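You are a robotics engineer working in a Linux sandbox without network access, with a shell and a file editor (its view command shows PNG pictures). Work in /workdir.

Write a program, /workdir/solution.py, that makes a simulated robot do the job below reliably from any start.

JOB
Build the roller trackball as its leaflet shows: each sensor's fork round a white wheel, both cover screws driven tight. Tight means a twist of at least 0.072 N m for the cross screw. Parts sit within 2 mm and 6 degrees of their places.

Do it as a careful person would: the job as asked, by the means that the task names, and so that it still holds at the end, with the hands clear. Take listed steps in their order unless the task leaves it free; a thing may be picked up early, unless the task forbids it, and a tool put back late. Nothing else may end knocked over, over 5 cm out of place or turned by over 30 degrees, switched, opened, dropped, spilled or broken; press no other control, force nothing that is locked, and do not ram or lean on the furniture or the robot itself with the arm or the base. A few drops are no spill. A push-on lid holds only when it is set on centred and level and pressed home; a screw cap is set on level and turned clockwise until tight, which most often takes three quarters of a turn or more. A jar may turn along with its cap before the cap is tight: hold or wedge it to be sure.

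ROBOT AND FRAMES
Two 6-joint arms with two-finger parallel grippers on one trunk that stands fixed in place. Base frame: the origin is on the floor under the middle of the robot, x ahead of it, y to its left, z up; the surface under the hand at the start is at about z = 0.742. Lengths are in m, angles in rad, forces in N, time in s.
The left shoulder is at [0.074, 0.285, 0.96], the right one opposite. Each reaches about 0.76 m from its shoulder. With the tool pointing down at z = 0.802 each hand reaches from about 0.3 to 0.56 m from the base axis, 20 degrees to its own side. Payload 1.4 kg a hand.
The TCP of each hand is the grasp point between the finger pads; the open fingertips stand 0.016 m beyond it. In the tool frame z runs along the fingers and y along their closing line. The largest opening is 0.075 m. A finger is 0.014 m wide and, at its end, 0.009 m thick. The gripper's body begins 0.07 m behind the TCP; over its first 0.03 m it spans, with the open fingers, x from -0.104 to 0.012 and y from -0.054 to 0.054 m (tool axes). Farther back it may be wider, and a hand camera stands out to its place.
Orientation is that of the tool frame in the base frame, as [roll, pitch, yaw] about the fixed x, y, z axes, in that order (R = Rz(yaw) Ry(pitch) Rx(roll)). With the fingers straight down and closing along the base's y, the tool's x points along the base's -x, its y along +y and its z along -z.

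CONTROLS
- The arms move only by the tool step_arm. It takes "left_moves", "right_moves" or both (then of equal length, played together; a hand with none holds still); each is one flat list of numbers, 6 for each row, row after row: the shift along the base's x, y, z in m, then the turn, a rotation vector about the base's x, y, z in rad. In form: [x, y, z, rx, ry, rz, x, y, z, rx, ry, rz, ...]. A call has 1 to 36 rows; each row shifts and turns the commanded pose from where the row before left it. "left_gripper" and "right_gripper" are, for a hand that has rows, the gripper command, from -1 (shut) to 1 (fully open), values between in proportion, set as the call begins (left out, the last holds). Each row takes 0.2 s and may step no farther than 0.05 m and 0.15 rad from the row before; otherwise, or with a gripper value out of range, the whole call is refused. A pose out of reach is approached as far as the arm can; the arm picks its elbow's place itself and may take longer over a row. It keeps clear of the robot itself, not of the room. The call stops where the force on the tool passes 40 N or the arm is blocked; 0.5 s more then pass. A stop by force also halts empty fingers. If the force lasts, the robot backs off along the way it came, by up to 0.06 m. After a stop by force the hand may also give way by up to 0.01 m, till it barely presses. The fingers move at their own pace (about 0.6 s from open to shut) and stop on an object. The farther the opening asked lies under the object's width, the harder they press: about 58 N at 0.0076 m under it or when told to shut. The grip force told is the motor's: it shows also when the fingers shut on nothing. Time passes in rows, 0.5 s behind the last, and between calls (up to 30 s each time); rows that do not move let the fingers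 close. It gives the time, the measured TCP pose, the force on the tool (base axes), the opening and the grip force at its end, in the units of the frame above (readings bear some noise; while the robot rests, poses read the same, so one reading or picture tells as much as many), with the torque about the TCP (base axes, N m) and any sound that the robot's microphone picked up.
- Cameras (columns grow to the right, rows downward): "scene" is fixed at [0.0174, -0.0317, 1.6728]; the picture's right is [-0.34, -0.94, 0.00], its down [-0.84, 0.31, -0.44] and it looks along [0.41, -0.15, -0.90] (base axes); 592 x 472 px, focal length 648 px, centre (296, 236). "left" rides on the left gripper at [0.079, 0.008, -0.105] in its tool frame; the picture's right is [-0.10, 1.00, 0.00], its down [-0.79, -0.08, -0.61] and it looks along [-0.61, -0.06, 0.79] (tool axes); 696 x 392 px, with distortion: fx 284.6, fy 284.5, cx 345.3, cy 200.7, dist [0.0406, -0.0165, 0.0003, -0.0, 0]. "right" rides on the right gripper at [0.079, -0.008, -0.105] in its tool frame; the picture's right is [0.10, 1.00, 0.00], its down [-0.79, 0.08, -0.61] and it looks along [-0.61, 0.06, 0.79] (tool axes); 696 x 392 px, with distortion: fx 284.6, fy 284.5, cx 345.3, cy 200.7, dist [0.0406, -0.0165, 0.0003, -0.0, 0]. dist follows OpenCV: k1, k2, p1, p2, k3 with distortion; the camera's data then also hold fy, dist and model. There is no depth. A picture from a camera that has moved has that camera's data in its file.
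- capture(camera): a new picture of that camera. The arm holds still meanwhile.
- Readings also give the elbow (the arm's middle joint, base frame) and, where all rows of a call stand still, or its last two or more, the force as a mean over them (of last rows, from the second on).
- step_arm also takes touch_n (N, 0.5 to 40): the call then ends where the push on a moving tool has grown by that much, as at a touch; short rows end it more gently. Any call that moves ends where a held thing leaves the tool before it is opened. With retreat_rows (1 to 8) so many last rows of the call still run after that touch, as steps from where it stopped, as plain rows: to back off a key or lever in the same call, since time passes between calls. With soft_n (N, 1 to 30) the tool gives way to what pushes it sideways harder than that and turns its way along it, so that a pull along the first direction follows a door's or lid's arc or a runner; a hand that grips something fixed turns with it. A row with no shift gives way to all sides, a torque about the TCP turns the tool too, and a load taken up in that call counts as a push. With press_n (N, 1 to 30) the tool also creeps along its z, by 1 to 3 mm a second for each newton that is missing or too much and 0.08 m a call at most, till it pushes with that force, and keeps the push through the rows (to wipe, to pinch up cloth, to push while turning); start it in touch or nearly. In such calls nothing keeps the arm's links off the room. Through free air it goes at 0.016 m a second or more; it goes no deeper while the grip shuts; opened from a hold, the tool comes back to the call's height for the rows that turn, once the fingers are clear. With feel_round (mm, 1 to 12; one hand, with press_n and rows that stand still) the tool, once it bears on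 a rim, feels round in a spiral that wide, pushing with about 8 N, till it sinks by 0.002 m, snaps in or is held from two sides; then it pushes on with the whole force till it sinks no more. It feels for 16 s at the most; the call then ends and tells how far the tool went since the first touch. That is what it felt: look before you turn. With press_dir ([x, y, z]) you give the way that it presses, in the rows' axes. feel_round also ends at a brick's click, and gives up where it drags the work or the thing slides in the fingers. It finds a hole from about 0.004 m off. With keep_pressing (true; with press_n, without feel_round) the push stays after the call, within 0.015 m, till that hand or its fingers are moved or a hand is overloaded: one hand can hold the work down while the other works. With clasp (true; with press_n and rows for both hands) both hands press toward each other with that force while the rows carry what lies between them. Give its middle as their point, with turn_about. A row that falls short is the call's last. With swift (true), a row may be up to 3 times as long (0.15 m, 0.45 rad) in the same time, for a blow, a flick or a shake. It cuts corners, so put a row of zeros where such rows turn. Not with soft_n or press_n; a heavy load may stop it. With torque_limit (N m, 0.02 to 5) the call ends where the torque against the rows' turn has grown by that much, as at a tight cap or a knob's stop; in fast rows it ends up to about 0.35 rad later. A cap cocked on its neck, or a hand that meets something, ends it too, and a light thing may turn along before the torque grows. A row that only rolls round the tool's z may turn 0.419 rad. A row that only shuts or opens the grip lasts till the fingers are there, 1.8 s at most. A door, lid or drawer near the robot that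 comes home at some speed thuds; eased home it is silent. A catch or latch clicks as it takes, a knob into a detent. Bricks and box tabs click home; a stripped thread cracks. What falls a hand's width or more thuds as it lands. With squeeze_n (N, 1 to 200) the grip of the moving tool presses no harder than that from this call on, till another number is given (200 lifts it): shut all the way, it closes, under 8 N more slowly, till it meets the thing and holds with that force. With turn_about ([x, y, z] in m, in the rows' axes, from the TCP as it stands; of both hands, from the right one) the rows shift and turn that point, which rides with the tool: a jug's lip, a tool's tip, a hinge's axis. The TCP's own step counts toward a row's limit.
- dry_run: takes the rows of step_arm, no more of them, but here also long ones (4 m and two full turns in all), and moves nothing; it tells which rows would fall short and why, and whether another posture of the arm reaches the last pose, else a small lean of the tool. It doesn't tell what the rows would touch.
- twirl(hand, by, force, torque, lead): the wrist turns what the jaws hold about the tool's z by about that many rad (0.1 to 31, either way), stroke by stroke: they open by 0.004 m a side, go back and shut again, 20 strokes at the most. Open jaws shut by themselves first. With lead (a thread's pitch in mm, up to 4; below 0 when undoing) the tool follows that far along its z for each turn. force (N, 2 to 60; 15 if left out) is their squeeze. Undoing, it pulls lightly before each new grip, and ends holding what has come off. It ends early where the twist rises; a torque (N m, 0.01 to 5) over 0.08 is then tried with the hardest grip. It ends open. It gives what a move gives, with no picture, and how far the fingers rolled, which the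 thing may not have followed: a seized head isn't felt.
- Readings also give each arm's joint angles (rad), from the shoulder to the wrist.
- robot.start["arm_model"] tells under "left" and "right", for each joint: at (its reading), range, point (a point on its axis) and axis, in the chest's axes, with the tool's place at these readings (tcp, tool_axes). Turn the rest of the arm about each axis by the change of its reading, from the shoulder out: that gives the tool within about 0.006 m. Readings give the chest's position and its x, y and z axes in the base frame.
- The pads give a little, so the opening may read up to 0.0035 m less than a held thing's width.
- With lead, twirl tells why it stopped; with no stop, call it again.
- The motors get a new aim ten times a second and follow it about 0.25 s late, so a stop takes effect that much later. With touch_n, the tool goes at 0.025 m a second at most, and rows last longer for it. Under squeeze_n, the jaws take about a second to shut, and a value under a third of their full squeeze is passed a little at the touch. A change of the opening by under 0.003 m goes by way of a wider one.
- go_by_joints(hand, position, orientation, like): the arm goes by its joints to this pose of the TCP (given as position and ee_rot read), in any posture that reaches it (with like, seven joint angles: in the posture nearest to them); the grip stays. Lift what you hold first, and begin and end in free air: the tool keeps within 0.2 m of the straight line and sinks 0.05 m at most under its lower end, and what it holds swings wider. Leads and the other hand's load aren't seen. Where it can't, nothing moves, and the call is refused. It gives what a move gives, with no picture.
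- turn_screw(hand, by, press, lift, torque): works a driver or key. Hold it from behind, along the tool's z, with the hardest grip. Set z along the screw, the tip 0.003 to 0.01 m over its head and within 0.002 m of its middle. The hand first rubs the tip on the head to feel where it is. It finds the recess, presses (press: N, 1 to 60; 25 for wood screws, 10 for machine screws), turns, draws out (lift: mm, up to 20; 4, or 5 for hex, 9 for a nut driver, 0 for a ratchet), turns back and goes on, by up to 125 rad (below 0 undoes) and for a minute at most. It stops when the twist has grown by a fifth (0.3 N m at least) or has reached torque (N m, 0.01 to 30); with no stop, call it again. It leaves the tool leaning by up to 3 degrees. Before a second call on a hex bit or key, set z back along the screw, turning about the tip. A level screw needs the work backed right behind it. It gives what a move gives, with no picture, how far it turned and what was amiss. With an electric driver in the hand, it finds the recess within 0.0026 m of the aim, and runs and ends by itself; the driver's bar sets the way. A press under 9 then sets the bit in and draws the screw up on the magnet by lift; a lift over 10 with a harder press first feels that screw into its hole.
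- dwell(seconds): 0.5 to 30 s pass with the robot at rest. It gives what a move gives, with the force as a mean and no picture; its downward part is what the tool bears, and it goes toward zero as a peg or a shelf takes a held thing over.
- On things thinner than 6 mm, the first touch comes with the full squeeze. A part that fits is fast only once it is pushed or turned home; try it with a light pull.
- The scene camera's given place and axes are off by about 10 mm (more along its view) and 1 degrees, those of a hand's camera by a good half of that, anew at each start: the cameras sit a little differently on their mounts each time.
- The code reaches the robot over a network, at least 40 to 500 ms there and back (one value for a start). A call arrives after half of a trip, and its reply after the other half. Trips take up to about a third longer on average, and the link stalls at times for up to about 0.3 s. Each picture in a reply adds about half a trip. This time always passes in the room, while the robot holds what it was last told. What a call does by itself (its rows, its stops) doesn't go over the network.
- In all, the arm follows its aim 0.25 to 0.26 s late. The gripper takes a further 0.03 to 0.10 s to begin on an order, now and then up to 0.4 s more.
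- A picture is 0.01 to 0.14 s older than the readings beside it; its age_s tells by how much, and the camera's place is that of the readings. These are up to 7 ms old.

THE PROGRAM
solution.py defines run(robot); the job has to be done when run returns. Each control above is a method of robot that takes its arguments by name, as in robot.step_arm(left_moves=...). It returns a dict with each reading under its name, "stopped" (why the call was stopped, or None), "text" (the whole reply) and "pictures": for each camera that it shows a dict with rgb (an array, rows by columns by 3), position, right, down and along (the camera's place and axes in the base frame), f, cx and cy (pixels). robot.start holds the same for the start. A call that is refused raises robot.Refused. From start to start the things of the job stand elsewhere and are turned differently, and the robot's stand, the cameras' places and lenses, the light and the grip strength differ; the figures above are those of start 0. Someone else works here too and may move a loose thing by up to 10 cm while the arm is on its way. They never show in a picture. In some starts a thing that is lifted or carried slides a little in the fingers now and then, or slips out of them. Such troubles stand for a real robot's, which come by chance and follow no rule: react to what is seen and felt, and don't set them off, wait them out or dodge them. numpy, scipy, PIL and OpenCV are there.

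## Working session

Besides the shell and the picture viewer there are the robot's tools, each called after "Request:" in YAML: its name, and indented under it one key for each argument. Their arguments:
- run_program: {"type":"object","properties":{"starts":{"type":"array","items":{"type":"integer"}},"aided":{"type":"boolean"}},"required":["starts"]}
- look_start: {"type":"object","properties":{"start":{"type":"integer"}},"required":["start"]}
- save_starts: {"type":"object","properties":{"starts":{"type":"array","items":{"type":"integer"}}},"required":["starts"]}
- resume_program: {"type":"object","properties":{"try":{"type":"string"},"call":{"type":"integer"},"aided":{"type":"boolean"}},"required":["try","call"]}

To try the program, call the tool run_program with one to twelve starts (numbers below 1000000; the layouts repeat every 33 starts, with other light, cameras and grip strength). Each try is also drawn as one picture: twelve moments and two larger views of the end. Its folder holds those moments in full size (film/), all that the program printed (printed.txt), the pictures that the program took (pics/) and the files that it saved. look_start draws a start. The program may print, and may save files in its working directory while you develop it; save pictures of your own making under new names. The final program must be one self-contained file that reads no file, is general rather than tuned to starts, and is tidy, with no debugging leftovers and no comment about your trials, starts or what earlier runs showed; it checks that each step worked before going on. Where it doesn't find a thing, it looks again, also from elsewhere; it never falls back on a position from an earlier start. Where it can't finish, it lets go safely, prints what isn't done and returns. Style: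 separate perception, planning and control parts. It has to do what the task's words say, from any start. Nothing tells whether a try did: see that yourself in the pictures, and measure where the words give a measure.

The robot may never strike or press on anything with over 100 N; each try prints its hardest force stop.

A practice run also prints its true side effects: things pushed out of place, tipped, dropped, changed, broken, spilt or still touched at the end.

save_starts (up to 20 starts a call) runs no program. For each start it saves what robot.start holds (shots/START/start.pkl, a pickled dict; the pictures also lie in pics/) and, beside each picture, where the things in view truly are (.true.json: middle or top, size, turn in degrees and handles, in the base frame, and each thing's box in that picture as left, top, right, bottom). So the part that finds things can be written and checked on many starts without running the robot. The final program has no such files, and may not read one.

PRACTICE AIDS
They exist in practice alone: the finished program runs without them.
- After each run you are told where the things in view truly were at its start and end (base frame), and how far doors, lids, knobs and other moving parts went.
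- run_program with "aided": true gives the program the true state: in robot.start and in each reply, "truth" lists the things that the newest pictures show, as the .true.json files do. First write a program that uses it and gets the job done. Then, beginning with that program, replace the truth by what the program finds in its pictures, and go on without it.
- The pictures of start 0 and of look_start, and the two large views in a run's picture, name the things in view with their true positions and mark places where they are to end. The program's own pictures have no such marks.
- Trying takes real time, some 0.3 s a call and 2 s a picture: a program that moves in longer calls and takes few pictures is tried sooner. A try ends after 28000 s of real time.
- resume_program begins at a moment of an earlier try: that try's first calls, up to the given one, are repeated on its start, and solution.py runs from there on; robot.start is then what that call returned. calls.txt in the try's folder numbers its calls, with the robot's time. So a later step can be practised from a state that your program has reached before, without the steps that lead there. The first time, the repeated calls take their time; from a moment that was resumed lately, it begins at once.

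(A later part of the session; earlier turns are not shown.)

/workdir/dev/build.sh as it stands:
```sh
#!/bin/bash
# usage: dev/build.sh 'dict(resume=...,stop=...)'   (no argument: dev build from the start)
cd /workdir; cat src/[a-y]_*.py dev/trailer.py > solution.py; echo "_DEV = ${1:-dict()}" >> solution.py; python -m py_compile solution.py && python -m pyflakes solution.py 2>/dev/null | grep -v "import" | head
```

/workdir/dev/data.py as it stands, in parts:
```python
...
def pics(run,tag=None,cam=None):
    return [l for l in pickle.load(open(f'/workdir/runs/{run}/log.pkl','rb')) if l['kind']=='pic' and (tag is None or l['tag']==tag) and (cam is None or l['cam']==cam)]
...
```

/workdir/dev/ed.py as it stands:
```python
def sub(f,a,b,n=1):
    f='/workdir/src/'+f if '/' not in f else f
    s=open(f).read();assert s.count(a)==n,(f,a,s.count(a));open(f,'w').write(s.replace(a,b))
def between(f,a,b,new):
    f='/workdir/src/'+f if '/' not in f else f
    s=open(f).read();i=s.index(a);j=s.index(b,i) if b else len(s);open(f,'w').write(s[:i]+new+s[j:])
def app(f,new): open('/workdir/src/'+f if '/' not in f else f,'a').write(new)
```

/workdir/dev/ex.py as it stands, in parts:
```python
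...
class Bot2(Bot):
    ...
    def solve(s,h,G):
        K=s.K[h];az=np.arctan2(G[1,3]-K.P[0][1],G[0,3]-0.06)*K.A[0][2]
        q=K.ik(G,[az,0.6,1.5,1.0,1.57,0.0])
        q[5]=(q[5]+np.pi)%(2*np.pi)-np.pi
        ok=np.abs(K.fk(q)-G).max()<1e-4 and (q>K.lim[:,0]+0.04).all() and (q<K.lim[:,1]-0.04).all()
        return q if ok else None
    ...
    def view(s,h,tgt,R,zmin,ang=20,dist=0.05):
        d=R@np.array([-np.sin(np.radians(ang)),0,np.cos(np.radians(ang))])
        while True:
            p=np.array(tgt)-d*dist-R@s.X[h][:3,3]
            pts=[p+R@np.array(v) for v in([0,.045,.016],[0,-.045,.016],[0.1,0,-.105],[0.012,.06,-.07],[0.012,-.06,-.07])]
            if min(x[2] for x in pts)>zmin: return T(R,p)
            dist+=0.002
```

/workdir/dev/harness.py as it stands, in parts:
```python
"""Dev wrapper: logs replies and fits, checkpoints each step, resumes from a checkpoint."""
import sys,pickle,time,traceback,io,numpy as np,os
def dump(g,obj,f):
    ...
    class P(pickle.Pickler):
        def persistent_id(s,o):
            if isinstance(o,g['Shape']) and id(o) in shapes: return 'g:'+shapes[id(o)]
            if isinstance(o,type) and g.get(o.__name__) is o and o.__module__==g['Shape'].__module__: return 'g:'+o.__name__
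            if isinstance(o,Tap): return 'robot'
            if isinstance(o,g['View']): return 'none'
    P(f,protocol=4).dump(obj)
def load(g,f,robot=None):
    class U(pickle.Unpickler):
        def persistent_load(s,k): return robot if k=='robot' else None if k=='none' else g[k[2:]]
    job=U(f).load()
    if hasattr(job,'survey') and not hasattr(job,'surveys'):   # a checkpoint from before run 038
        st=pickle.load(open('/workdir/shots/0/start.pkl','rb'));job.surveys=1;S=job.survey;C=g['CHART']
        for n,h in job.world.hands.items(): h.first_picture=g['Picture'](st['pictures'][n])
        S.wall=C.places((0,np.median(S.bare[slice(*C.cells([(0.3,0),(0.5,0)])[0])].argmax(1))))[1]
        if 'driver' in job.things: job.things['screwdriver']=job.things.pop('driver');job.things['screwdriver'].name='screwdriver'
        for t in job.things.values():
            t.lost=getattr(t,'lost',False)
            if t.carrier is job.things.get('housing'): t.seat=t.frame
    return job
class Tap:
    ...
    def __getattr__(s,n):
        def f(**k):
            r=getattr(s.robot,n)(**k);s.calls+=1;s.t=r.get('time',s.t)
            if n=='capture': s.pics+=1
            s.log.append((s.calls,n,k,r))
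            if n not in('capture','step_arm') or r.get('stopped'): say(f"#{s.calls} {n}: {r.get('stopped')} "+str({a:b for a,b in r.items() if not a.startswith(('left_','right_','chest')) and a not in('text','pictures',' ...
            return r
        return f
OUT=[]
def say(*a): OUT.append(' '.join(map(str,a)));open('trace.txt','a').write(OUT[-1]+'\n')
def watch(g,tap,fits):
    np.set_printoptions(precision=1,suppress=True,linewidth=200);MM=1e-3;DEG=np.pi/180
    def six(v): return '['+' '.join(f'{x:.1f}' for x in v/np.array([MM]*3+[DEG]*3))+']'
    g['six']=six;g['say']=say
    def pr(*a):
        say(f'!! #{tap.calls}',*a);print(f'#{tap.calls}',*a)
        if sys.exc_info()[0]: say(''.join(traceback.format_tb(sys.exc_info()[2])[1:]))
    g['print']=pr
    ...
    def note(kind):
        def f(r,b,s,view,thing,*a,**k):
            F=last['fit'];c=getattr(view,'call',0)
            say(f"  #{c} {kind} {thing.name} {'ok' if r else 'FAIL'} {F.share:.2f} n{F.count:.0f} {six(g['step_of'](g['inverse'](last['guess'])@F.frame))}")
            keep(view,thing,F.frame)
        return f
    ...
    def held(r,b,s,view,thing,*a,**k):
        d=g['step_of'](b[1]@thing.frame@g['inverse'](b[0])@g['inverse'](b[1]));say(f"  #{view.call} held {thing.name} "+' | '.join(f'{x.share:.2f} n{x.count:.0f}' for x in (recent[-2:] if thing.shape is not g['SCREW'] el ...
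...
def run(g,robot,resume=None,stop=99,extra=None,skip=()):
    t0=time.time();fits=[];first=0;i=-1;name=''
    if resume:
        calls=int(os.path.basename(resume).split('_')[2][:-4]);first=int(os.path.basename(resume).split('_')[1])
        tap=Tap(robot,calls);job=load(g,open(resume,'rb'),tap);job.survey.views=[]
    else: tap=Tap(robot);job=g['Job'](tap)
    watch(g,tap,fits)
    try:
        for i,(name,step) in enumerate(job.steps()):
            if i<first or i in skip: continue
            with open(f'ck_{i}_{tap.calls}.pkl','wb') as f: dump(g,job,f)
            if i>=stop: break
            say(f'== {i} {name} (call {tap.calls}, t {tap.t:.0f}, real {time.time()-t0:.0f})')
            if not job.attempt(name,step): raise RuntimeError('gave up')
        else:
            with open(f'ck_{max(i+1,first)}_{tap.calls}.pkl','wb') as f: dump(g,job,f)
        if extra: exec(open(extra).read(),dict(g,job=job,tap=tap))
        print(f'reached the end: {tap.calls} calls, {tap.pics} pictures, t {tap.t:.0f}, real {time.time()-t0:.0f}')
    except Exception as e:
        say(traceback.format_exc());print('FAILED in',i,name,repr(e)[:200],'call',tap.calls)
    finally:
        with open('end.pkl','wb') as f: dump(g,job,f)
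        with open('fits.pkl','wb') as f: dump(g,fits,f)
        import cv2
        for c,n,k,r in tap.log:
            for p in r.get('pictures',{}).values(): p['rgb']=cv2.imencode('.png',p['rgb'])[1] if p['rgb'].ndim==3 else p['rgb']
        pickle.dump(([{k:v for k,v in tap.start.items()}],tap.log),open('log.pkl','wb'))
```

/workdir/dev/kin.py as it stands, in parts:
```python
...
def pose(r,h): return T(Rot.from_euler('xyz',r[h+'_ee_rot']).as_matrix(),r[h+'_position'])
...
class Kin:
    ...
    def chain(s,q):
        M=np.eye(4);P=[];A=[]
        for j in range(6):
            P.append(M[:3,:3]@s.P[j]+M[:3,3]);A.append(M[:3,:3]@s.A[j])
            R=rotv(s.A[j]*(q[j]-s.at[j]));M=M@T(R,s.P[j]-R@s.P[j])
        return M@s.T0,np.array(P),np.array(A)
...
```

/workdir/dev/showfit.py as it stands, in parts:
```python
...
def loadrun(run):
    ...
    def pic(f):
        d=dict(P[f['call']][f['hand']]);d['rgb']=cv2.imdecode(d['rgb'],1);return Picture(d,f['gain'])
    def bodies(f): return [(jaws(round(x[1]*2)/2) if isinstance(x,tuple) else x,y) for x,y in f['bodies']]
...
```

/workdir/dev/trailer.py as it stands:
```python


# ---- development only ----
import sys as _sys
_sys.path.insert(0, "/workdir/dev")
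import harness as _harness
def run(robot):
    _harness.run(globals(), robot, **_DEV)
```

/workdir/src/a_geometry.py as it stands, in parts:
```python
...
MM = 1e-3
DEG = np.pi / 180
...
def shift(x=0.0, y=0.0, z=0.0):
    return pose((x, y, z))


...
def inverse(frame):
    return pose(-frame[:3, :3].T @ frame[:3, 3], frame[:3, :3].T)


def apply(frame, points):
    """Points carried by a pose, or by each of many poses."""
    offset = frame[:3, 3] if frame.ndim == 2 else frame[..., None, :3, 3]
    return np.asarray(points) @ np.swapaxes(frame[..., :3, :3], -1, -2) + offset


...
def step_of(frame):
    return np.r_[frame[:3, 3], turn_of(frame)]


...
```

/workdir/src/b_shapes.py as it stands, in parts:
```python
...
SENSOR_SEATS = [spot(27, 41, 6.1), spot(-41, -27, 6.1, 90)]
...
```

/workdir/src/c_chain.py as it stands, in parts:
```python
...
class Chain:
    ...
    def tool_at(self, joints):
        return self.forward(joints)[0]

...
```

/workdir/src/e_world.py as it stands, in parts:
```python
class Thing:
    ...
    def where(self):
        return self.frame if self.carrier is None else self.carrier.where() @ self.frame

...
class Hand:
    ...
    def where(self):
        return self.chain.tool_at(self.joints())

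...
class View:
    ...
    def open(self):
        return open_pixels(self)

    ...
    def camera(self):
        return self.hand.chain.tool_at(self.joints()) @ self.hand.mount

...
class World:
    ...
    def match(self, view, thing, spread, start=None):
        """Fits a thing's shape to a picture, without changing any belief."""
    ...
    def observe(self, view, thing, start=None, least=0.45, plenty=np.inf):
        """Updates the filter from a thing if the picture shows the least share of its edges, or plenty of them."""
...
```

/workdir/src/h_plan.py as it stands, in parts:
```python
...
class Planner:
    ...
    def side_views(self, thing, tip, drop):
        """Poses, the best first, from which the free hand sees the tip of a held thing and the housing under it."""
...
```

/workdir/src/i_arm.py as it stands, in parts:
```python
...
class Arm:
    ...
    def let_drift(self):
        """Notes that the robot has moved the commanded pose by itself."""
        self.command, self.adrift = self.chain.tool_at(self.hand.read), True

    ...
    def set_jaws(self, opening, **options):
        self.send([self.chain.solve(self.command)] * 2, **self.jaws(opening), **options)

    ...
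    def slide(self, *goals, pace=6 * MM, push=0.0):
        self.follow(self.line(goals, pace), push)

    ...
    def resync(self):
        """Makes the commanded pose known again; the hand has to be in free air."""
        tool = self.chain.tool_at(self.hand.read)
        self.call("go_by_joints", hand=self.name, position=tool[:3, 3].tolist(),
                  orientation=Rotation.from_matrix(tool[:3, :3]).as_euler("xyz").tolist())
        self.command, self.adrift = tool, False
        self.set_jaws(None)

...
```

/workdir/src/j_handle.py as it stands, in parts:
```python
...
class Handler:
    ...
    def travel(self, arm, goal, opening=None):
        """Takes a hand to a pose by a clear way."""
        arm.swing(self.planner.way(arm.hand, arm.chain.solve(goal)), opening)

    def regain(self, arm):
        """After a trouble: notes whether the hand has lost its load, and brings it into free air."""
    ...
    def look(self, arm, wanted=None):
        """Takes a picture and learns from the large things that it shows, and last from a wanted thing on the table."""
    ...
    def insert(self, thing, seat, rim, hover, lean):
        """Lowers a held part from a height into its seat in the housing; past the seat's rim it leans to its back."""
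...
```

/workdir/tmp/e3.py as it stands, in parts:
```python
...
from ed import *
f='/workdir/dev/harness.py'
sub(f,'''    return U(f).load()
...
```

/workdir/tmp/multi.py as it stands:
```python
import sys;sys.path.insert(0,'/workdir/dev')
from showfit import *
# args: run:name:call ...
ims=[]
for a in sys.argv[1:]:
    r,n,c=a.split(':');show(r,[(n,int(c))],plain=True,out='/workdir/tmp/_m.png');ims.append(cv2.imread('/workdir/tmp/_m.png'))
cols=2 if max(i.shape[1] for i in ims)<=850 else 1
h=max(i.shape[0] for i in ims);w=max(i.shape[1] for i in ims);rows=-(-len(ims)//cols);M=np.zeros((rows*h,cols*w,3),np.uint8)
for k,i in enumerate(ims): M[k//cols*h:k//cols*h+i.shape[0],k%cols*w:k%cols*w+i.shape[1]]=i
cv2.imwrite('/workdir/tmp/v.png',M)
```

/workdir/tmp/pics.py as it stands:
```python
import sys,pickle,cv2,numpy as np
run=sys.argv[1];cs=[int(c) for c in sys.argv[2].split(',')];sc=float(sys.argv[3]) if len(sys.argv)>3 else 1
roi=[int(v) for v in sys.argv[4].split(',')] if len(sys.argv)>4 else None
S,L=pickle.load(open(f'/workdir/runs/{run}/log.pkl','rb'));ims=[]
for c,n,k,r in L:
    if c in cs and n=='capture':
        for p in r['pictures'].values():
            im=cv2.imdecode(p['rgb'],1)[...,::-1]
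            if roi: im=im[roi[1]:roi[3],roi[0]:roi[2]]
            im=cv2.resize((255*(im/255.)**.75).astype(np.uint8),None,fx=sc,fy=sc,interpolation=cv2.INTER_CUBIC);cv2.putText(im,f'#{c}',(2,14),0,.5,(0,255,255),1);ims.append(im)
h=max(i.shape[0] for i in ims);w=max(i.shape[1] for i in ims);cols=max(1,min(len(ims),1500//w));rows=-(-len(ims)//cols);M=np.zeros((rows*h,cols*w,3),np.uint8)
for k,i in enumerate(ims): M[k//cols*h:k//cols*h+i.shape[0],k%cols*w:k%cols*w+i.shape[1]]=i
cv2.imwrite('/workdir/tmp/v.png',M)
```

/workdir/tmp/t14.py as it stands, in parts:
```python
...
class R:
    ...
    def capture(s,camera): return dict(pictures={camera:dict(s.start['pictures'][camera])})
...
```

```bash
cd /workdir && for s in 2 5; do echo == $s; sed -n '/== 8/,$p' runs/040_start$s/trace.txt | grep -E "STROKE|!!|SIDE|held.*->" | sed 's/  */ /g; s/\[ /[/g; s/STROKE //; s/aimed \[[^]]*\]//; s/open [0-9.]*//' | python3 -c "
import sys,re
for l in sys.stdin:
    m=re.findall(r'(-?\d+)\[([^]]*)\]',l)
    if 'head' in l:
        print(l.split()[0],l.split()[1][0],' '.join(a for a,b in m[2:-1]),'| s',m[1][1],'| e',m[-2][1],'|',l[l.index('head')+5:].strip())
    else: print(l.strip()[:110])
"; done
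```

```text
== 2
#455 held screwdriver 0.61 n177 | 0.65 n185 -> [-0.3 -0.0 0.3 -0.0 0.0 -0.3]
#480 held screwdriver 0.46 n150 | 0.49 n164 -> [0.2 0.1 -0.0 -1.4 0.6 0.3]
#484 held screwdriver 0.43 n145 | 0.43 n145 -> [0.0 -0.1 -0.0 0.4 0.0 -0.1]
#485 SIDE screwdriver ok in tool [0.1 -0.0 -0.2 -0.1 0.0 -0.7] vs housing [-0.2 0.2 -0.1 -0.7 0.0 0.0]
#488 SIDE screwdriver ok in tool [0.0 0.0 0.1 -0.1 -0.0 -0.5] vs housing [0.3 0.1 0.0 -0.5 0.0 -0.1]
#499 F 20 22 25 27 22 27 | s 0.3 -0.9 0.4 | e 0.9 -3.7 -0.7 | [41.5 -41.4 52.4]  [(0.784, 42.0), (0.785, 172.0)]
#513 F 18 21 23 22 19 21 | s -0.9 -0.2 -0.1 | e 1.2 -2.9 -0.4 | [41.1 -41.8 52. ]  [(0.784, -137.0), (0.785, 172.0)]
#535 F 17 17 17 18 26 26 | s 1.3 -0.3 2.8 | e 2.2 -2.5 0.4 | [41.1 -41.8 52. ]  [(0.784, 114.0), (0.785, 172.0)]
#538 held screwdriver 0.43 n151 | 0.44 n155 -> [0.1 -0.0 -0.1 0.5 -0.0 -0.1]
!! #558 drive the screws tight: right hand out of reach, approached as far as the arm can
#565 held screwdriver 0.40 n136 | 0.41 n142 -> [-0.0 -0.1 -0.0 0.3 -0.0 -0.1]
#566 SIDE screwdriver ok in tool [-0.1 -0.1 0.0 -0.2 0.1 -0.6] vs housing [-0.0 -0.1 -0.1 -0.7 -0.0 0.1]
!! #567 drive the screws tight: right hand out of reach, approached as far as the arm can
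#574 held screwdriver 0.46 n159 | 0.48 n164 -> [0.1 -0.0 0.0 0.0 -0.0 0.0]
#575 SIDE screwdriver ok in tool [0.1 -0.0 -0.1 -0.2 0.0 -0.7] vs housing [-0.0 0.2 0.0 -0.7 0.0 0.0]
#578 SIDE screwdriver ok in tool [-0.0 -0.1 -0.0 -0.2 -0.0 -0.4] vs housing [-0.1 -0.1 -0.0 -0.5 -0.1 -0.0]
#589 F 25 25 27 24 21 22 | s 0.4 0.3 -0.4 | e 1.8 -2.1 -0.7 | [41.2 -41.5 51.5]  [(0.783, 132.0), (0.785, 172.0)]
#603 F 22 24 26 24 27 22 | s 0.6 -0.1 -0.4 | e 2. -2.7 -0.7 | [41.6 -41.4 51. ]  [(0.783, -48.0), (0.785, 172.0)]
#618 F 20 24 23 19 23 21 | s -0.4 1. -0.3 | e 1. -2.3 -0.5 | [41. -41. 50.5]  [(0.782, 132.0), (0.785, 172.0)]
#631 F 24 30 25 27 24 24 | s -0.3 -0.3 -0.3 | e 1.4 -3.4 -0.3 | [41. -41.2 50.1]  [(0.782, -48.0), (0.785, 172.0)]
#645 F 25 25 26 27 26 26 | s 0.3 -0. -0.2 | e 1.7 -3. -0.3 | [41.2 -41.2 49.8]  [(0.781, 132.0), (0.785, 172.0)]
#660 F 29 25 23 27 30 24 | s -0.8 1. -0.1 | e 1.2 -3.1 -0.3 | [40.5 -40.9 49.4]  [(0.781, -48.0), (0.785, 172.0)]
#676 F 28 26 26 28 23 25 | s 0.2 -0.1 -0.3 | e 1.6 -3.8 -0.4 | [40.6 -40.9 49. ]  [(0.781, 131.0), (0.785, 172.0)]
#691 F 22 25 25 28 24 21 | s -0.4 0.2 -0.3 | e 1.2 -3.7 -0.6 | [40.3 -40.9 48.5]  [(0.78, -49.0), (0.785, 172.0)]
#707 T 27 27 21 27 37 37 43 48 | s -0.3 -0.4 -0.2 | e 1.7 -3.9 -0.2 | [40.3 -41.2 48.2]  [(0.78, 142.0), (0.785, 172.0)]
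#713 SIDE screwdriver ok in tool [2.0 -0.2 -1.5 1.2 -1.6 -0.9] vs housing [-1.1 1.3 -1.0 -0.6 1.4 -1.5]
#716 SIDE screwdriver ok in tool [-0.1 -0.0 -0.6 -0.0 -0.0 -0.5] vs housing [-0.8 0.1 -0.1 -0.5 0.1 -0.0]
#727 F 23 25 27 27 | s 1. 0.1 3.7 | e 2.9 -7.7 4.1 | [-41. 41. 53.]  [(0.78, 142.0), (0.785, 151.0)]
#730 held screwdriver 0.40 n123 | 0.42 n130 -> [0.1 0.1 -0.2 -1.4 0.7 0.3]
#742 F 23 22 22 19 24 22 | s -0.1 0.2 0.9 | e 1.5 -3.8 0.7 | [-41.2 41.1 53.2]  [(0.78, 142.0), (0.784, -33.0)]
#755 F 23 25 21 19 23 23 | s -0.2 -0.1 0.3 | e 2.2 -4.1 0.5 | [-41.2 41. 53.2]  [(0.78, 142.0), (0.784, 149.0)]
#769 F 23 23 19 25 25 21 | s 0.2 0.2 -0.  | e 1.9 -3.4 -0.3 | [-41.2 41.2 52.9]  [(0.78, 142.0), (0.784, -32.0)]
#782 F 20 22 20 24 24 22 | s 0.1 0.1 -0.2 | e 2.5 -4.2 -0.4 | [-41.2 41.3 52.5]  [(0.78, 142.0), (0.783, 148.0)]
#796 F 26 25 24 22 20 25 | s -0. 0.2 -0.3 | e 2. -3.6 -0.4 | [-41.3 41.3 52. ]  [(0.78, 142.0), (0.783, -32.0)]
#810 F 20 16 20 26 27 23 | s 0.1 0.1 -0.1 | e 1.9 -4.5 -0.4 | [-41.3 41.5 51.7]  [(0.78, 142.0), (0.782, 148.0)]
#826 F 18 18 16 22 20 27 | s -0.3 0.8 -0.1 | e 2.3 -4.8 -0.1 | [-41.7 41.8 51.4]  [(0.78, 142.0), (0.782, -32.0)]
#843 F 24 20 19 22 21 24 | s 0.2 -0.2 -0.3 | e 2.5 -5.2 -0.4 | [-41.5 41.7 51. ]  [(0.78, 142.0), (0.782, 146.0)]
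#861 F 17 18 22 23 25 22 | s -0.6 1. -0.7 | e 2.2 -4.3 -0.4 | [-42.1 42. 50.6]  [(0.78, 142.0), (0.781, -34.0)]
#881 F 17 20 20 27 25 25 | s -0.6 0.4 -0.5 | e 2.7 -5.1 -0.4 | [-42.5 42.1 50.2]  [(0.78, 142.0), (0.781, 147.0)]
#899 F  | s 2.2 3.8 2.4 | e 2.2 3.8 2.4 | [-42.5 42.1 50.2]  [(0.78, 142.0), (0.781, 147.0)]
#911 F 17 19 21 18 23 23 | s -0.2 -0.3 -0.5 | e 3. -6.1 -0.4 | [-42.6 41.8 49.8]  [(0.78, 142.0), (0.78, -32.0)]
#924 F 17 19 21 19 19 34 | s -0.5 0.4 -0.3 | e 2.7 -5.1 -0.4 | [-43. 41.9 49.4]  [(0.78, 142.0), (0.78, 149.0)]
#942 F  | s 2.9 -5.7 -1.3 | e 2.9 -5.7 -1.3 | [-43. 41.9 49.4]  [(0.78, 142.0), (0.78, 149.0)]
#954 T 53 | s 0.3 -0.6 -0.2 | e 2.1 -0.4 0.2 | [-42.6 41.7 49.3]  [(0.78, 142.0), (0.78, 121.0)]
#969 held screwdriver 0.61 n168 | 0.70 n190 -> [-0.1 -0.2 -0.7 -0.1 0.3 0.0]
== 5
#310 held screwdriver 0.52 n133 | 0.55 n140 -> [-0.1 -0.1 -0.1 -0.0 -0.1 -0.3]
#325 held screwdriver 0.44 n147 | 0.45 n150 -> [-0.1 0.1 -0.4 -0.4 0.1 0.1]
#329 held screwdriver 0.48 n164 | 0.49 n166 -> [0.1 0.0 -0.1 -0.0 0.4 -0.0]
#330 SIDE screwdriver ok in tool [0.3 -0.0 -0.7 -0.0 -0.5 -0.2] vs housing [-0.7 0.1 -0.1 -0.2 -0.0 -0.5]
#333 SIDE screwdriver ok in tool [0.3 -0.0 -0.6 -0.0 -0.5 0.0] vs housing [-0.5 0.0 -0.0 -0.0 -0.0 -0.5]
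#344 F 21 23 23 22 22 22 | s -0.6 -0.5 0.7 | e 0.2 -3.7 -0.8 | [40.6 -41.2 52.4]  [(0.784, -141.0), (0.785, 180.0)]
#358 F 19 18 24 23 16 17 | s -0.4 -0.7 -0.2 | e -0.1 -3. -0.5 | [40.2 -41.5 51.9]  [(0.784, 41.0), (0.785, 180.0)]
#372 F 20 25 23 19 20 23 | s -0.7 0.3 -0.1 | e 1.2 -3. -0.4 | [39.9 -41.3 51.5]  [(0.784, -136.0), (0.785, 180.0)]
#386 F 21 20 23 22 21 15 | s -0.4 0.3 0.1 | e 0.8 -3.3 -0.2 | [39.7 -41. 51.2]  [(0.783, 46.0), (0.785, 180.0)]
#399 F 19 18 20 24 27 22 | s 0. 0. -0.3 | e 1.7 -3.7 -0.3 | [39.8 -41. 50.9]  [(0.783, -133.0), (0.785, 180.0)]
#414 F 21 17 18 23 21 24 | s -0.6 0.7 -0.2 | e 1.7 -3.3 -0.4 | [39.6 -40.5 50.5]  [(0.782, 47.0), (0.785, 180.0)]
#427 F 17 19 21 25 21 21 | s -0.3 0.5 -0.2 | e 1.5 -3.2 -0.1 | [39.5 -40.1 50.2]  [(0.782, -134.0), (0.785, 180.0)]
#442 F 20 16 23 19 23 18 | s -0.3 -0. -0.4 | e 2.2 -3.6 -0.4 | [39.3 -40.1 49.8]  [(0.782, 47.0), (0.785, 180.0)]
#455 F 16 17 19 25 20 22 | s -0.5 0.6 -0.2 | e 2.4 -4.1 -0.6 | [39.1 -39.6 49.3]  [(0.781, -133.0), (0.785, 180.0)]
#468 F 15 17 22 21 22 23 | s -0.3 0.7 -0.3 | e 2.5 -3.9 -0.4 | [39.1 -39.2 48.9]  [(0.781, 47.0), (0.785, 180.0)]
#482 F 20 19 19 24 20 19 | s 0.2 -0.4 -0.2 | e 2.9 -4.8 -0.1 | [39.1 -39.5 48.6]  [(0.78, -134.0), (0.785, 180.0)]
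#498 F 17 22 24 26 20 18 | s -0.2 -0.2 -0.2 | e 2.5 -4.5 -0.3 | [39. -39.5 48.3]  [(0.78, 46.0), (0.785, 180.0)]
#511 T 24 41 45 | s -0.7 0.5 -0.3 | e 3.8 0.4 -0.  | [38.7 -39.1 48.1]  [(0.78, -17.0), (0.785, 180.0)]
#515 held screwdriver 0.32 n114 | 0.34 n118 -> [0.6 -0.0 0.1 0.3 0.5 -0.1]
#516 SIDE screwdriver ok in tool [0.2 -0.0 -0.3 -0.2 -0.3 -0.5] vs housing [-0.4 0.1 0.0 -0.5 -0.0 -0.3]
#519 SIDE screwdriver ok in tool [-0.1 -0.0 0.1 -0.1 0.0 -0.5] vs housing [0.3 -0.2 -0.0 -0.5 -0.1 0.1]
#531 F 18 21 17 21 14 17 | s -0.8 -0.9 0.2 | e 0.1 -3.5 -0.7 | [-41.6 40.7 52.4]  [(0.78, -17.0), (0.784, 59.0)]
#545 F 19 14 19 20 18 23 | s -1. -0.3 -0.3 | e 1.2 -3.1 -0.9 | [-42.3 40.7 51.8]  [(0.78, -17.0), (0.784, -120.0)]
#558 F 16 14 16 20 17 16 | s -0.4 0.1 -0.1 | e 1.7 -2.9 -0.3 | [-42.5 40.9 51.4]  [(0.78, -17.0), (0.784, 63.0)]
#571 F 19 18 18 19 19 18 | s -0.5 0.3 -0.3 | e 1.7 -3. -0.6 | [-42.8 41.1 51. ]  [(0.78, -17.0), (0.783, -116.0)]
#584 F 17 21 16 17 19 11 | s -0. 0.2 -0.3 | e 1.4 -3.1 -0.4 | [-42.7 41.3 50.6]  [(0.78, -17.0), (0.783, 64.0)]
#597 F 17 16 16 15 20 19 | s 0.3 0.2 -0.1 | e 2.1 -3.8 -0.2 | [-42.6 41.3 50.3]  [(0.78, -17.0), (0.782, -116.0)]
#610 F 17 19 16 19 16 21 | s -1.1 0.8 -0.1 | e 1.7 -3.9 -0.2 | [-43. 42. 50.]  [(0.78, -17.0), (0.782, 64.0)]
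#624 F 17 20 15 20 21 21 | s -0.3 0.1 -0.1 | e 3. -4.4 -0.6 | [-43.2 42.1 49.5]  [(0.78, -17.0), (0.782, -115.0)]
#637 F 17 21 21 24 23 18 | s -0. -0.5 -0.3 | e 2.7 -4.3 -0.4 | [-43.3 41.8 49. ]  [(0.78, -17.0), (0.781, 64.0)]
#651 F 18 21 24 23 20 20 | s -0.3 0.5 -0.2 | e 3.1 -4.6 -0.4 | [-43.4 42.2 48.6]  [(0.78, -17.0), (0.781, -115.0)]
#664 F 19 18 21 20 26 24 | s -0.3 0.2 -0.1 | e 3.4 -4.5 -0.2 | [-43.5 42.3 48.3]  [(0.78, -17.0), (0.78, 65.0)]
#678 F 15 19 23 23 21 17 | s -0.1 0.1 -0.3 | e 3.2 -4.7 -0.2 | [-43.6 42.4 48. ]  [(0.78, -17.0), (0.78, -115.0)]
#688 T 15 22 44 | s -0.2 0. -0.6 | e 4.6 -0.4 -0.3 | [-43.7 42.5 47.7]  [(0.78, -17.0), (0.78, 156.0)]
#702 held screwdriver 0.46 n122 | 0.56 n133 -> [-0.2 -0.1 -0.6 -0.1 0.1 0.1]
```

```bash
cd /workdir && ls runs | tail -30; cat x_probe.py tmp/x_probe.py dev/x_probe.py 2>/dev/null | head -50; python - <<'EOF'
import pickle,glob
S,L=pickle.load(open(glob.glob('/workdir/runs/039*/log.pkl')[0],'rb'))
seen=set()
for c,n,k,r in L:
    if n=='dry_run':
        t=r['text'][:30]
        if t not in seen and len(seen)<4: seen.add(t);print(c,{a:len(b)//6 for a,b in k.items()},list(r.keys()));print(r['text'][:900]);print()
EOF
```

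```text
032_start4
033_start4
034_start4
035_start4
036_start0
036_start1
036_start10
036_start2
036_start3
036_start5
036_start8
036_start9
037_start11
037_start16
037_start19
037_start21
037_start24
037_start6
038_start1
038_start3
038_start5
039_start16
040_start0
040_start10
040_start12
040_start2
040_start3
040_start5
040_start7
040_start8
import pickle,re
rng=np.random.default_rng(1);out=[]
for opening in (0.02,0.075):
  for name,arm in job.arms.items():
    job.park(arm);arm.set_jaws(opening)
  for name,arm in job.arms.items():
    n=0
    while n<(130 if opening<.05 else 40):
        y=rng.uniform(-.3,-.08) if name=='right' else rng.uniform(-.1,.15)
        T=flat(0.3,y,rng.uniform(0,6.283),rng.uniform(.755,.82))@turn(x=rng.uniform(-30,30)*DEG)@tool_down(0,0,0,0,rng.uniform(-40,40))
        sk=hand_skin(name,round(opening/MM));xs=np.arange(.4,.1,-.002)
        d=[np.maximum(P[:,0]-.17,P[:,2]-.862).min() for P in (apply(shift(x-.3)@T,sk) for x in xs)]
        k=int(np.argmax(np.array(d)<.02))
        Ts=np.array([shift(xs[k]-.3-.002*i)@T for i in range(34)]);L=arm.chain.leeway(arm.chain.solve(Ts))
        top=shift(.03,0,.12)@Ts[0]
        if L[:22].min()<.02 or arm.chain.leeway(arm.chain.solve(top))<.02: continue
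        if abs(arm.chain.solve(top)[5]-arm.hand.read[5])>2.6: continue
        rows=[gap_between(arm.command,top),gap_between(top,Ts[0])]+[np.r_[-.002,0,0,0,0,0]]*33
        try: r=tap.robot.dry_run(**{name+'_moves':np.concatenate(rows).round(5).tolist()})
        except Exception as e: r=dict(text='REFUSED '+str(e))
        out.append((name,opening,Ts,L,r['text']));n+=1
pickle.dump(out,open('probe.pkl','wb'))
```

```bash
cd /workdir && python - <<'EOF'
import pickle,glob,re,collections
o=pickle.load(open('/workdir/runs/039_start16/probe.pkl','rb'))
C=collections.defaultdict(list)
for x in o: C[re.sub(r'[-0-9.]+','#',x[4])[:160]].append(x[4])
for k,v in sorted(C.items(),key=lambda kv:-len(kv[1]))[:5]: print(len(v),v[0][:700],'\n')
EOF
grep -rn "dry_run" runs/*/trace.txt | head -3 | cut -c1-600; grep -l dry_run runs/*/solution.py | head
```

```text
79 every row is in reach 

17 left hand would fall short: row 24, 25, 26, 27, 28, 29, 30, 31, 32, 33, 34, 35 (row 24: the arm would meet the robot's body; short by 0.004 m and 0.0 rad; no clear posture reaches the last pose from here; it does with the tool turned by [0.035, 0.227, -0.122] rad about the base axes) 

16 right hand would fall short: row 22, 23, 24, 25, 26, 27, 28, 29, 30, 31, 32, 33, 34, 35 (row 22: the arm would meet the robot's body; short by 0.005 m and 0.0 rad; no clear posture reaches the last pose from here; it does with the tool turned by [-0.122, 0.209, -0.07] rad about the base axes) 

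12 right hand would fall short: row 24, 25, 26, 27, 28, 29, 30, 31, 32, 33, 34, 35 (row 24: the arm would meet the robot's body; short by 0.005 m and 0.0 rad; no clear posture reaches the last pose from here; it does with the tool turned by [-0.157, 0.192, -0.087] rad about the base axes) 

12 right hand would fall short: row 23, 24, 25, 26, 27, 28, 29, 30, 31, 32, 33, 34, 35 (row 23: the arm would meet the robot's body; short by 0.003 m and 0.0 rad; no clear posture reaches the last pose from here; it does with the tool turned by [0.052, 0.506, -0.087] rad about the base axes) 

runs/011_start3/solution.py
```

```bash
cd /workdir && python - <<'EOF'
import sys;sys.path.insert(0,'dev')
from ed import *
H='/workdir/dev/harness.py'
sub(H,"""            if n=='capture': s.pics+=1
            s.log.append((s.calls,n,k,r))
            if n not in('capture','step_arm') or r.get('stopped'):""","""            kept=r
            if n=='capture':
                s.pics+=1;os.makedirs('cap',exist_ok=True);kept=dict(r,pictures={})
                for cam,p in r['pictures'].items():
                    f=os.path.abspath(f'cap/{s.calls}.png');cv2.imwrite(f,p['rgb'][...,::-1]);kept['pictures'][cam]=dict(p,rgb=f'cap/{s.calls}.png')
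            s.log.append((s.calls,n,k,kept))
            if n=='dry_run':
                if 'fall short' in r['text']: say(f"  #{s.calls} DRY "+r['text'][:r['text'].find('row')]+r['text'][r['text'].find('('):][:70])
            elif any('out of reach' in x for x in r): say(f"#{s.calls} SHORT",[r[x] for x in r if 'out of reach' in x])
            elif n not in('capture','step_arm') or r.get('stopped'):""")
sub(H,"import sys,pickle,time,traceback,io,numpy as np,os","import sys,pickle,time,traceback,io,numpy as np,os,cv2")
sub(H,"""        import cv2
        for c,n,k,r in tap.log:
            for p in r.get('pictures',{}).values(): p['rgb']=cv2.imencode('.png',p['rgb'])[1] if p['rgb'].ndim==3 else p['rgb']
""","")
sub(H,"""            if isinstance(o,g['View']): return 'none'""","""            if isinstance(o,(g['View'],g['Picture'])): return 'none'""")
sub(H,"""    if hasattr(job,'survey') and not hasattr(job,'surveys'):   # a checkpoint from before run 038
        st=pickle.load(open('/workdir/shots/0/start.pkl','rb'));job.surveys=1;S=job.survey;C=g['CHART']
        for n,h in job.world.hands.items(): h.first_picture=g['Picture'](st['pictures'][n])
""","""    if hasattr(job,'survey'):
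        st=pickle.load(open('/workdir/shots/0/start.pkl','rb'))
        for n,h in job.world.hands.items(): h.first_picture=g['Picture'](st['pictures'][n])
    if hasattr(job,'survey') and not hasattr(job,'surveys'):   # a checkpoint from before run 038
        job.surveys=1;S=job.survey;C=g['CHART']
""")
sub(H,"""say(''.join(traceback.format_tb(sys.exc_info()[2])[1:]))""","""say('   in '+' > '.join(f.name for f in traceback.extract_tb(sys.exc_info()[2])[1:] if f.name not in('f','<lambda>')))""")
sub(H,"""job.survey.views=[]
""","""job.survey.views=[]
    if resume and os.path.basename(resume).startswith('ck') and calls!=int(os.path.basename(resume).split('_')[2][:-4]): pass
""") if 0 else 0
sub('/workdir/dev/showfit.py',"d['rgb']=cv2.imdecode(d['rgb'],1)","d['rgb']=cv2.imread(f'/workdir/runs/{run}/'+d['rgb'])[...,::-1] if isinstance(d['rgb'],str) else cv2.imdecode(d['rgb'],1)")
sub('/workdir/tmp/pics.py',"im=cv2.imdecode(p['rgb'],1)[...,::-1]","im=cv2.imread(f'/workdir/runs/{run}/'+p['rgb']) if isinstance(p['rgb'],str) else cv2.imdecode(p['rgb'],1)[...,::-1]")
EOF
cp runs/040_start0/end.pkl tmp/ck_99_256.pkl
cat > tmp/x_jam.py <<'EOF'
for h in job.world.hands.values(): h.note(tap.start)
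R,L=job.arms['right'],job.arms['left'];s=R.held();H=job.things['housing']
def rep(tag): say(tag,six(step_of(inverse(H.where()@SENSOR_SEATS[1])@s.where())))
rep('start')
for a in (R,L):
    v=job.look(a,H);f=job.world.match(v,s,np.array([3*MM]*3+[4*DEG]*3));say('fit',a.name,f.share,f.count,six(step_of(inverse(H.where()@SENSOR_SEATS[1])@v.camera()@f.frame)));job.world.observe(v,s,f.frame,0.3)
rep('after')
L.let_drift();L.resync()
tip=apply(s.frame,[0,0,0.01]);done=[]
for tool in job.planner.side_views(s,tip,0.001):
    eye=(tool@L.hand.mount)[:3,3]
    if any(np.linalg.norm(eye-e)<0.07 for e in done): continue
    done.append(eye)
    try: job.travel(L,tool,0.075)
    except Trouble as t:
        say(t);job.regain(L);continue
    v=job.look(L,H);f=job.world.match(v,s,np.array([3*MM]*3+[4*DEG]*3));say('fit',f.share,f.count,six(step_of(inverse(H.where()@SENSOR_SEATS[1])@v.camera()@f.frame)));job.world.observe(v,s,f.frame,0.3)
    if len(done)>3: break
R.let_drift();R.set_jaws(0.024);tap.dwell(seconds=1.0)
for a in (R,L):
    v=job.look(a,H);f=job.world.match(v,s,np.array([3*MM]*3+[4*DEG]*3));say('open fit',a.name,f.share,f.count,six(step_of(inverse(H.where()@SENSOR_SEATS[1])@v.camera()@f.frame)));job.world.observe(v,s,f.frame,0.3)
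EOF
dev/build.sh 'dict(resume="/workdir/tmp/ck_99_256.pkl",extra="/workdir/tmp/x_jam.py")'
```

```text
(no output)
```

Request:
resume_program:
  try: "040_start0"
  call: 256
  aided: true

```text
start 0: the program ran to its end; ended at 686 s after 17 calls; force stops 0; side effects: none; picture: runs/041_start0/film.png
truly, at the start (base frame, m): trackball housing middle [0.252, -0.121, 0.762], turned -170.0 degrees; encoder roller middle [0.455, 0.003, 0.76], turned -85.0 degrees; encoder roller middle [0.46, -0.048, 0.76], turned -85.0 degrees; brass idler roller middle [0.459, -0.099, 0.76], turned -85.0 degrees; optical fork sensor middle [0.405, -0.294, 0.756], turned -95.0 degrees; optical fork sensor middle [0.455, -0.341, 0.756], turned 134.0 degrees; red ball middle [0.501, -0.164, 0.775], turned 95.0 degrees; trackball cover middle [0.275, -0.279, 0.757], turned -102.0 degrees; cross screw middle [0.435, -0.148, 0.758], turned 95.0 degrees; cross screw middle [0.439, -0.19, 0.758], turned 95.0 degrees; blue screwdriver middle [0.285, -0.005, 0.757], turned -8.0 degrees; white trackball middle [0.348, -0.402, 0.76], turned 75.0 degrees; blue plug middle [0.298, 0.131, 0.748], turned -90.0 degrees; red plug middle [0.253, 0.131, 0.748], turned -90.0 degrees; yellow parts tray middle [0.348, -0.402, 0.75], turned 75.0 degrees; yellow plug middle [0.343, 0.131, 0.748], turned -90.0 degrees
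truly, at the end (base frame, m): trackball housing middle [0.347, -0.131, 0.762], turned 25.0 degrees; encoder roller middle [0.328, -0.147, 0.76], turned -153.0 degrees; encoder roller middle [0.343, -0.107, 0.763], turned 39.0 degrees; brass idler roller middle [0.37, -0.14, 0.76], turned -20.0 degrees; optical fork sensor middle [0.494, -0.337, 0.75], turned 15.0 degrees; optical fork sensor middle [0.322, -0.173, 0.766], turned 116.0 degrees; trackball cover middle [0.275, -0.279, 0.757], turned -102.0 degrees; cross screw middle [0.435, -0.145, 0.758], turned 95.0 degrees; cross screw middle [0.439, -0.187, 0.758], turned 95.0 degrees; blue screwdriver middle [0.285, -0.005, 0.757], turned -8.0 degrees; blue plug middle [0.298, 0.131, 0.748], turned -90.0 degrees; yellow plug middle [0.343, 0.131, 0.748], turned -90.0 degrees; red plug middle [0.253, 0.131, 0.748], turned -90.0 degrees; roller rest middle [0.469, -0.086, 0.751], turned -85.0 degrees; green plug middle [0.208, 0.131, 0.748], turned -90.0 degrees; trackball leaflet middle [0.697, -0.147, 0.875], turned -92.0 degrees
reached the end: 273 calls, 8 pictures, t 684, real 67
```

```bash
cd /workdir; grep -v "obs \(rest\|cover\|screw\)" runs/041_start0/trace.txt | cut -c1-160; ls runs/041_start0/cap
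```

```text
start [-1.3 -1.7 4.3 -0.6 0.4 -2.8]
  #257 obs housing ok 0.62 n645 [-0.4 -0.3 -0.2 0.1 0.0 -0.3]
fit right 0.4018479457894078 26.361225243785153 [-0.6 -5.0 8.0 3.6 1.2 -3.0]
  #257 obs sensor 1 ok 0.34 n37 [0.0 -0.0 -0.1 -0.0 0.0 0.0]
  #258 obs housing ok 0.52 n631 [-1.1 0.3 -0.8 0.1 0.2 -0.1]
fit left 0.5264902598268013 33.274184421053846 [-0.1 -2.3 5.2 -0.5 -0.6 -0.9]
  #258 obs sensor 1 ok 0.54 n33 [0.1 0.3 0.3 0.1 -0.1 0.0]
after [-0.3 -2.2 4.9 -0.7 0.2 -2.3]
#259 go_by_joints: None {'time': 645.9}
  #260 jaws None -> 74.9 0.0N
  #261 l move7 err [-0.3 -0.5 0.1 -0.0 -0.1 0.0] at [343.9   6.7 787.6]
  #262 obs housing ok 0.40 n312 [-0.6 0.2 -0.7 0.1 0.1 -0.0]
fit 0.5585057232668159 33.510343396008956 [-1.5 -1.1 4.9 -1.4 0.1 -2.4]
  #262 obs sensor 1 ok 0.53 n32 [-0.1 -0.1 0.1 -0.1 0.1 0.0]
  #263 l move10 err [0.4 0.2 -1.1 0.1 0.1 -0.0] at [275.4 -30.9 826.2]
  #264 obs housing ok 0.62 n520 [-0.1 -0.0 0.0 -0.0 -0.0 0.0]
fit 0.6158508383805413 23.64867219381279 [-1.3 -1.9 5.1 -1.4 0.2 -0.1]
  #264 obs sensor 1 ok 0.63 n23 [-0.0 0.1 0.1 -0.0 0.0 0.0]
  #265 l move32 err [-0.6 -0.6 1.8 0.0 0.1 0.2] at [368.4 -10.4 834.4]
  #266 obs housing ok 0.63 n562 [0.0 -0.2 -0.0 0.0 -0.0 0.0]
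fit 0.6411888693385638 28.725261346367656 [-0.9 -2.4 4.8 -0.9 -0.0 -3.9]
  #266 obs sensor 1 ok 0.66 n24 [-0.1 -0.3 -0.1 0.0 0.0 -0.1]
  #268 l move37 err [-0.3 -0.8 0.3 -0.0 -0.4 -0.3] at [293.   -3.9 834.6]
  #269 obs housing ok 0.57 n687 [-0.3 1.0 -0.1 -0.0 0.5 0.6]
fit 0.6578730450439269 24.20972805761651 [-1.2 -1.9 4.0 -0.9 -0.5 -1.9]
  #269 obs sensor 1 ok 0.74 n31 [-0.0 0.0 0.0 0.0 -0.0 -0.0]
  #270 jaws 0.024 -> 23.8 0.0N
#271 dwell: None {'time': 684.2}
  #272 obs housing ok 0.65 n658 [0.3 0.3 -0.0 -0.0 -0.0 0.0]
open fit right 0.3053398406262174 50.320005735200624 [-1.7 -7.0 7.7 -3.1 -6.0 0.3]
  #272 obs sensor 1 FAIL 0.06 n10 [-0.0 0.0 -0.0 0.0 -0.0 -0.0]
  #273 obs housing ok 0.56 n671 [0.0 0.2 -0.3 0.0 0.0 0.1]
open fit left 0.1705774209039485 7.914792329943212 [-0.9 -12.0 4.7 1.4 -0.9 -2.4]
  #273 obs sensor 1 FAIL 0.12 n4 [0.0 0.0 0.0 -0.0 -0.0 0.0]
257.png
258.png
262.png
264.png
266.png
269.png
272.png
273.png
```

```bash
cd /workdir && python tmp/multi.py 041_start0:sensor:257 041_start0:sensor:258 041_start0:sensor:264 041_start0:sensor:269 >/dev/null; cp tmp/v.png tmp/v1.png; python tmp/pics.py 041_start0 257,258,264,273 1.05
```

```text
(no output)
```

View /workdir/tmp/v.png

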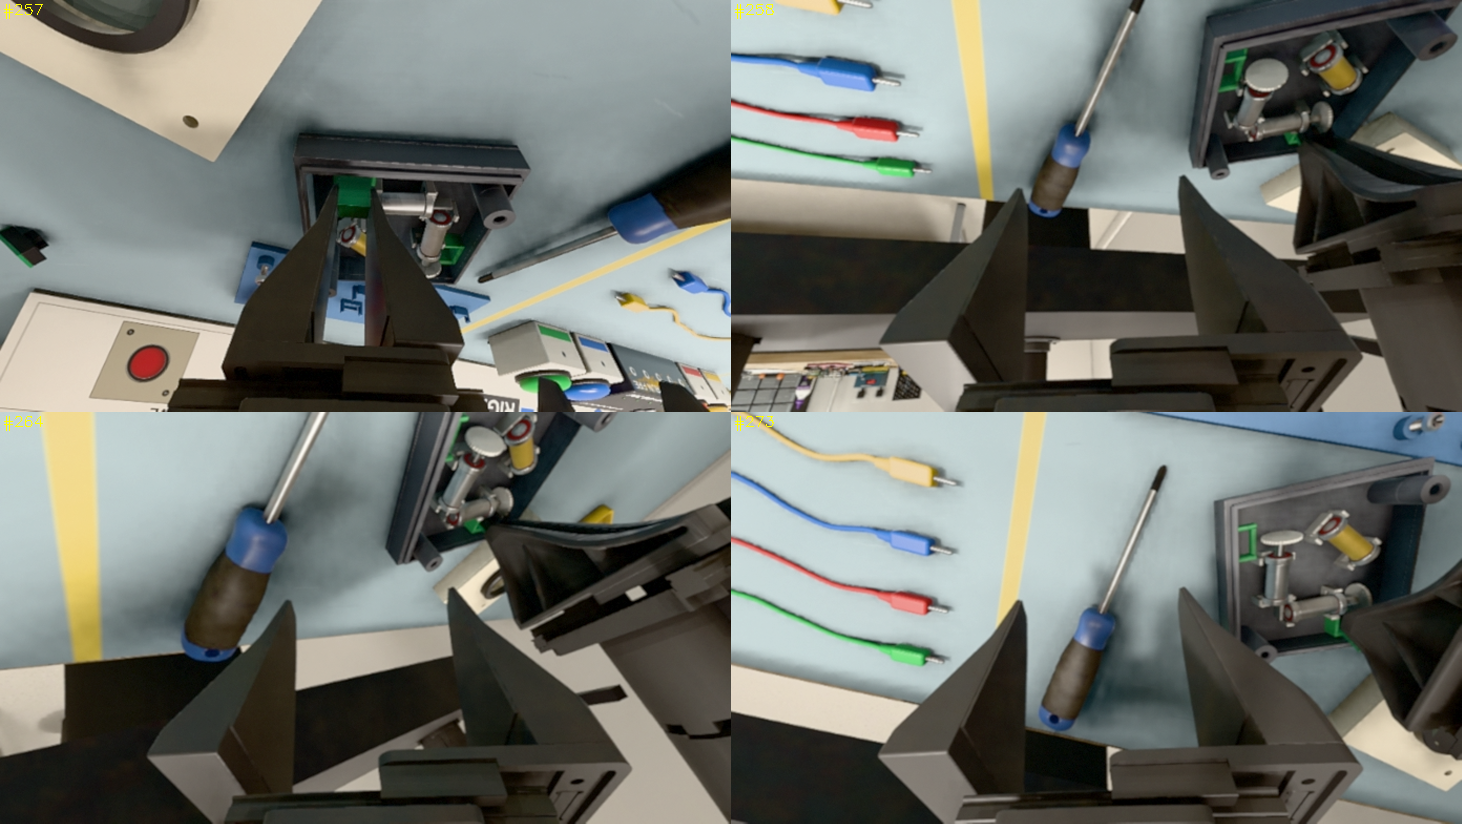

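View /workdir/tmp/v1.png

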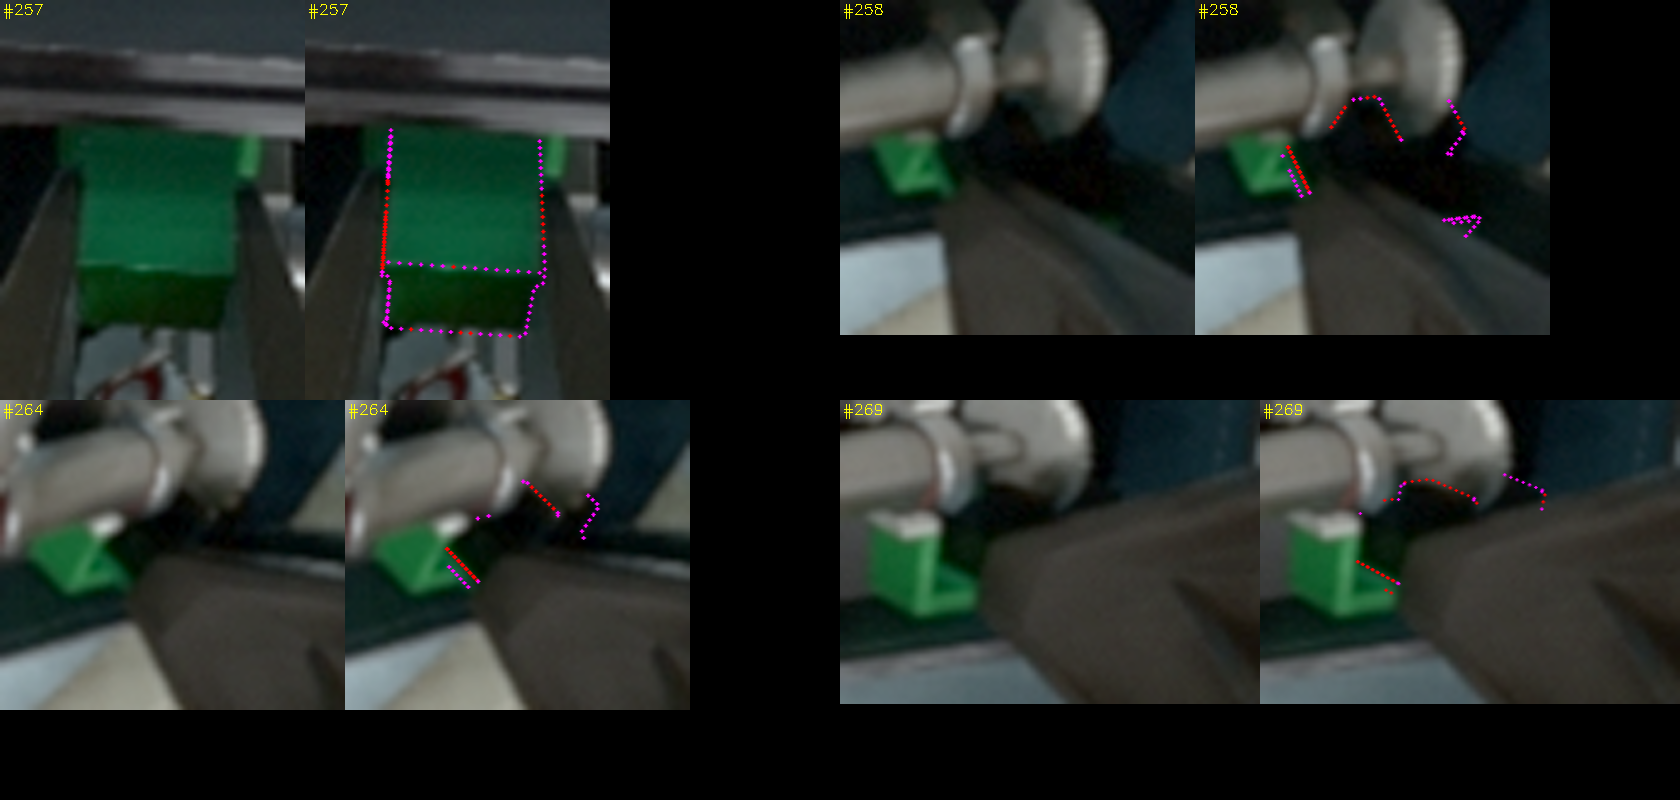

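```bash
cd /workdir && cat > tmp/x_jam.py <<'EOF'
for h in job.world.hands.values(): h.note(tap.start)
R,L=job.arms['right'],job.arms['left'];s=R.held();H=job.things['housing']
def rep(tag): say(tag,six(step_of(inverse(H.where()@SENSOR_SEATS[1])@s.where())),'lag',(R.chain.solve(R.command)-R.hand.read)*1e3,'F',tap.log[-1][3].get('right_force') if tap.log else '')
for a in (R,L): job.look(a,H)
R.let_drift();R.resync();rep('resynced');say(R.friction.T*1e3,R.hand.read,R.chain.tool_at(R.hand.read)[:3,3],apply(R.chain.tool_at(R.hand.read),R.hand.mount[:3,3])*1e3)
back=(H.where()@SENSOR_SEATS[1])[:3,1]
start=R.hand.where()
for up in (2,4,10,25):
    base=shift(z=up*MM)@start
    R.slide(base);rep(f'up {up}')
    for b in (1,2,4,6):
        try: R.slide(pose(back*b*MM)@base);rep(f'  back {b}')
        except Trouble as t: say(t);R.resync();break
    if up==2:
        for a in (R,L): a.view()
        tap.capture(camera='scene')
    R.slide(base)
EOF
dev/build.sh 'dict(resume="/workdir/tmp/ck_99_256.pkl",extra="/workdir/tmp/x_jam.py")'
```

```text
(no output)
```

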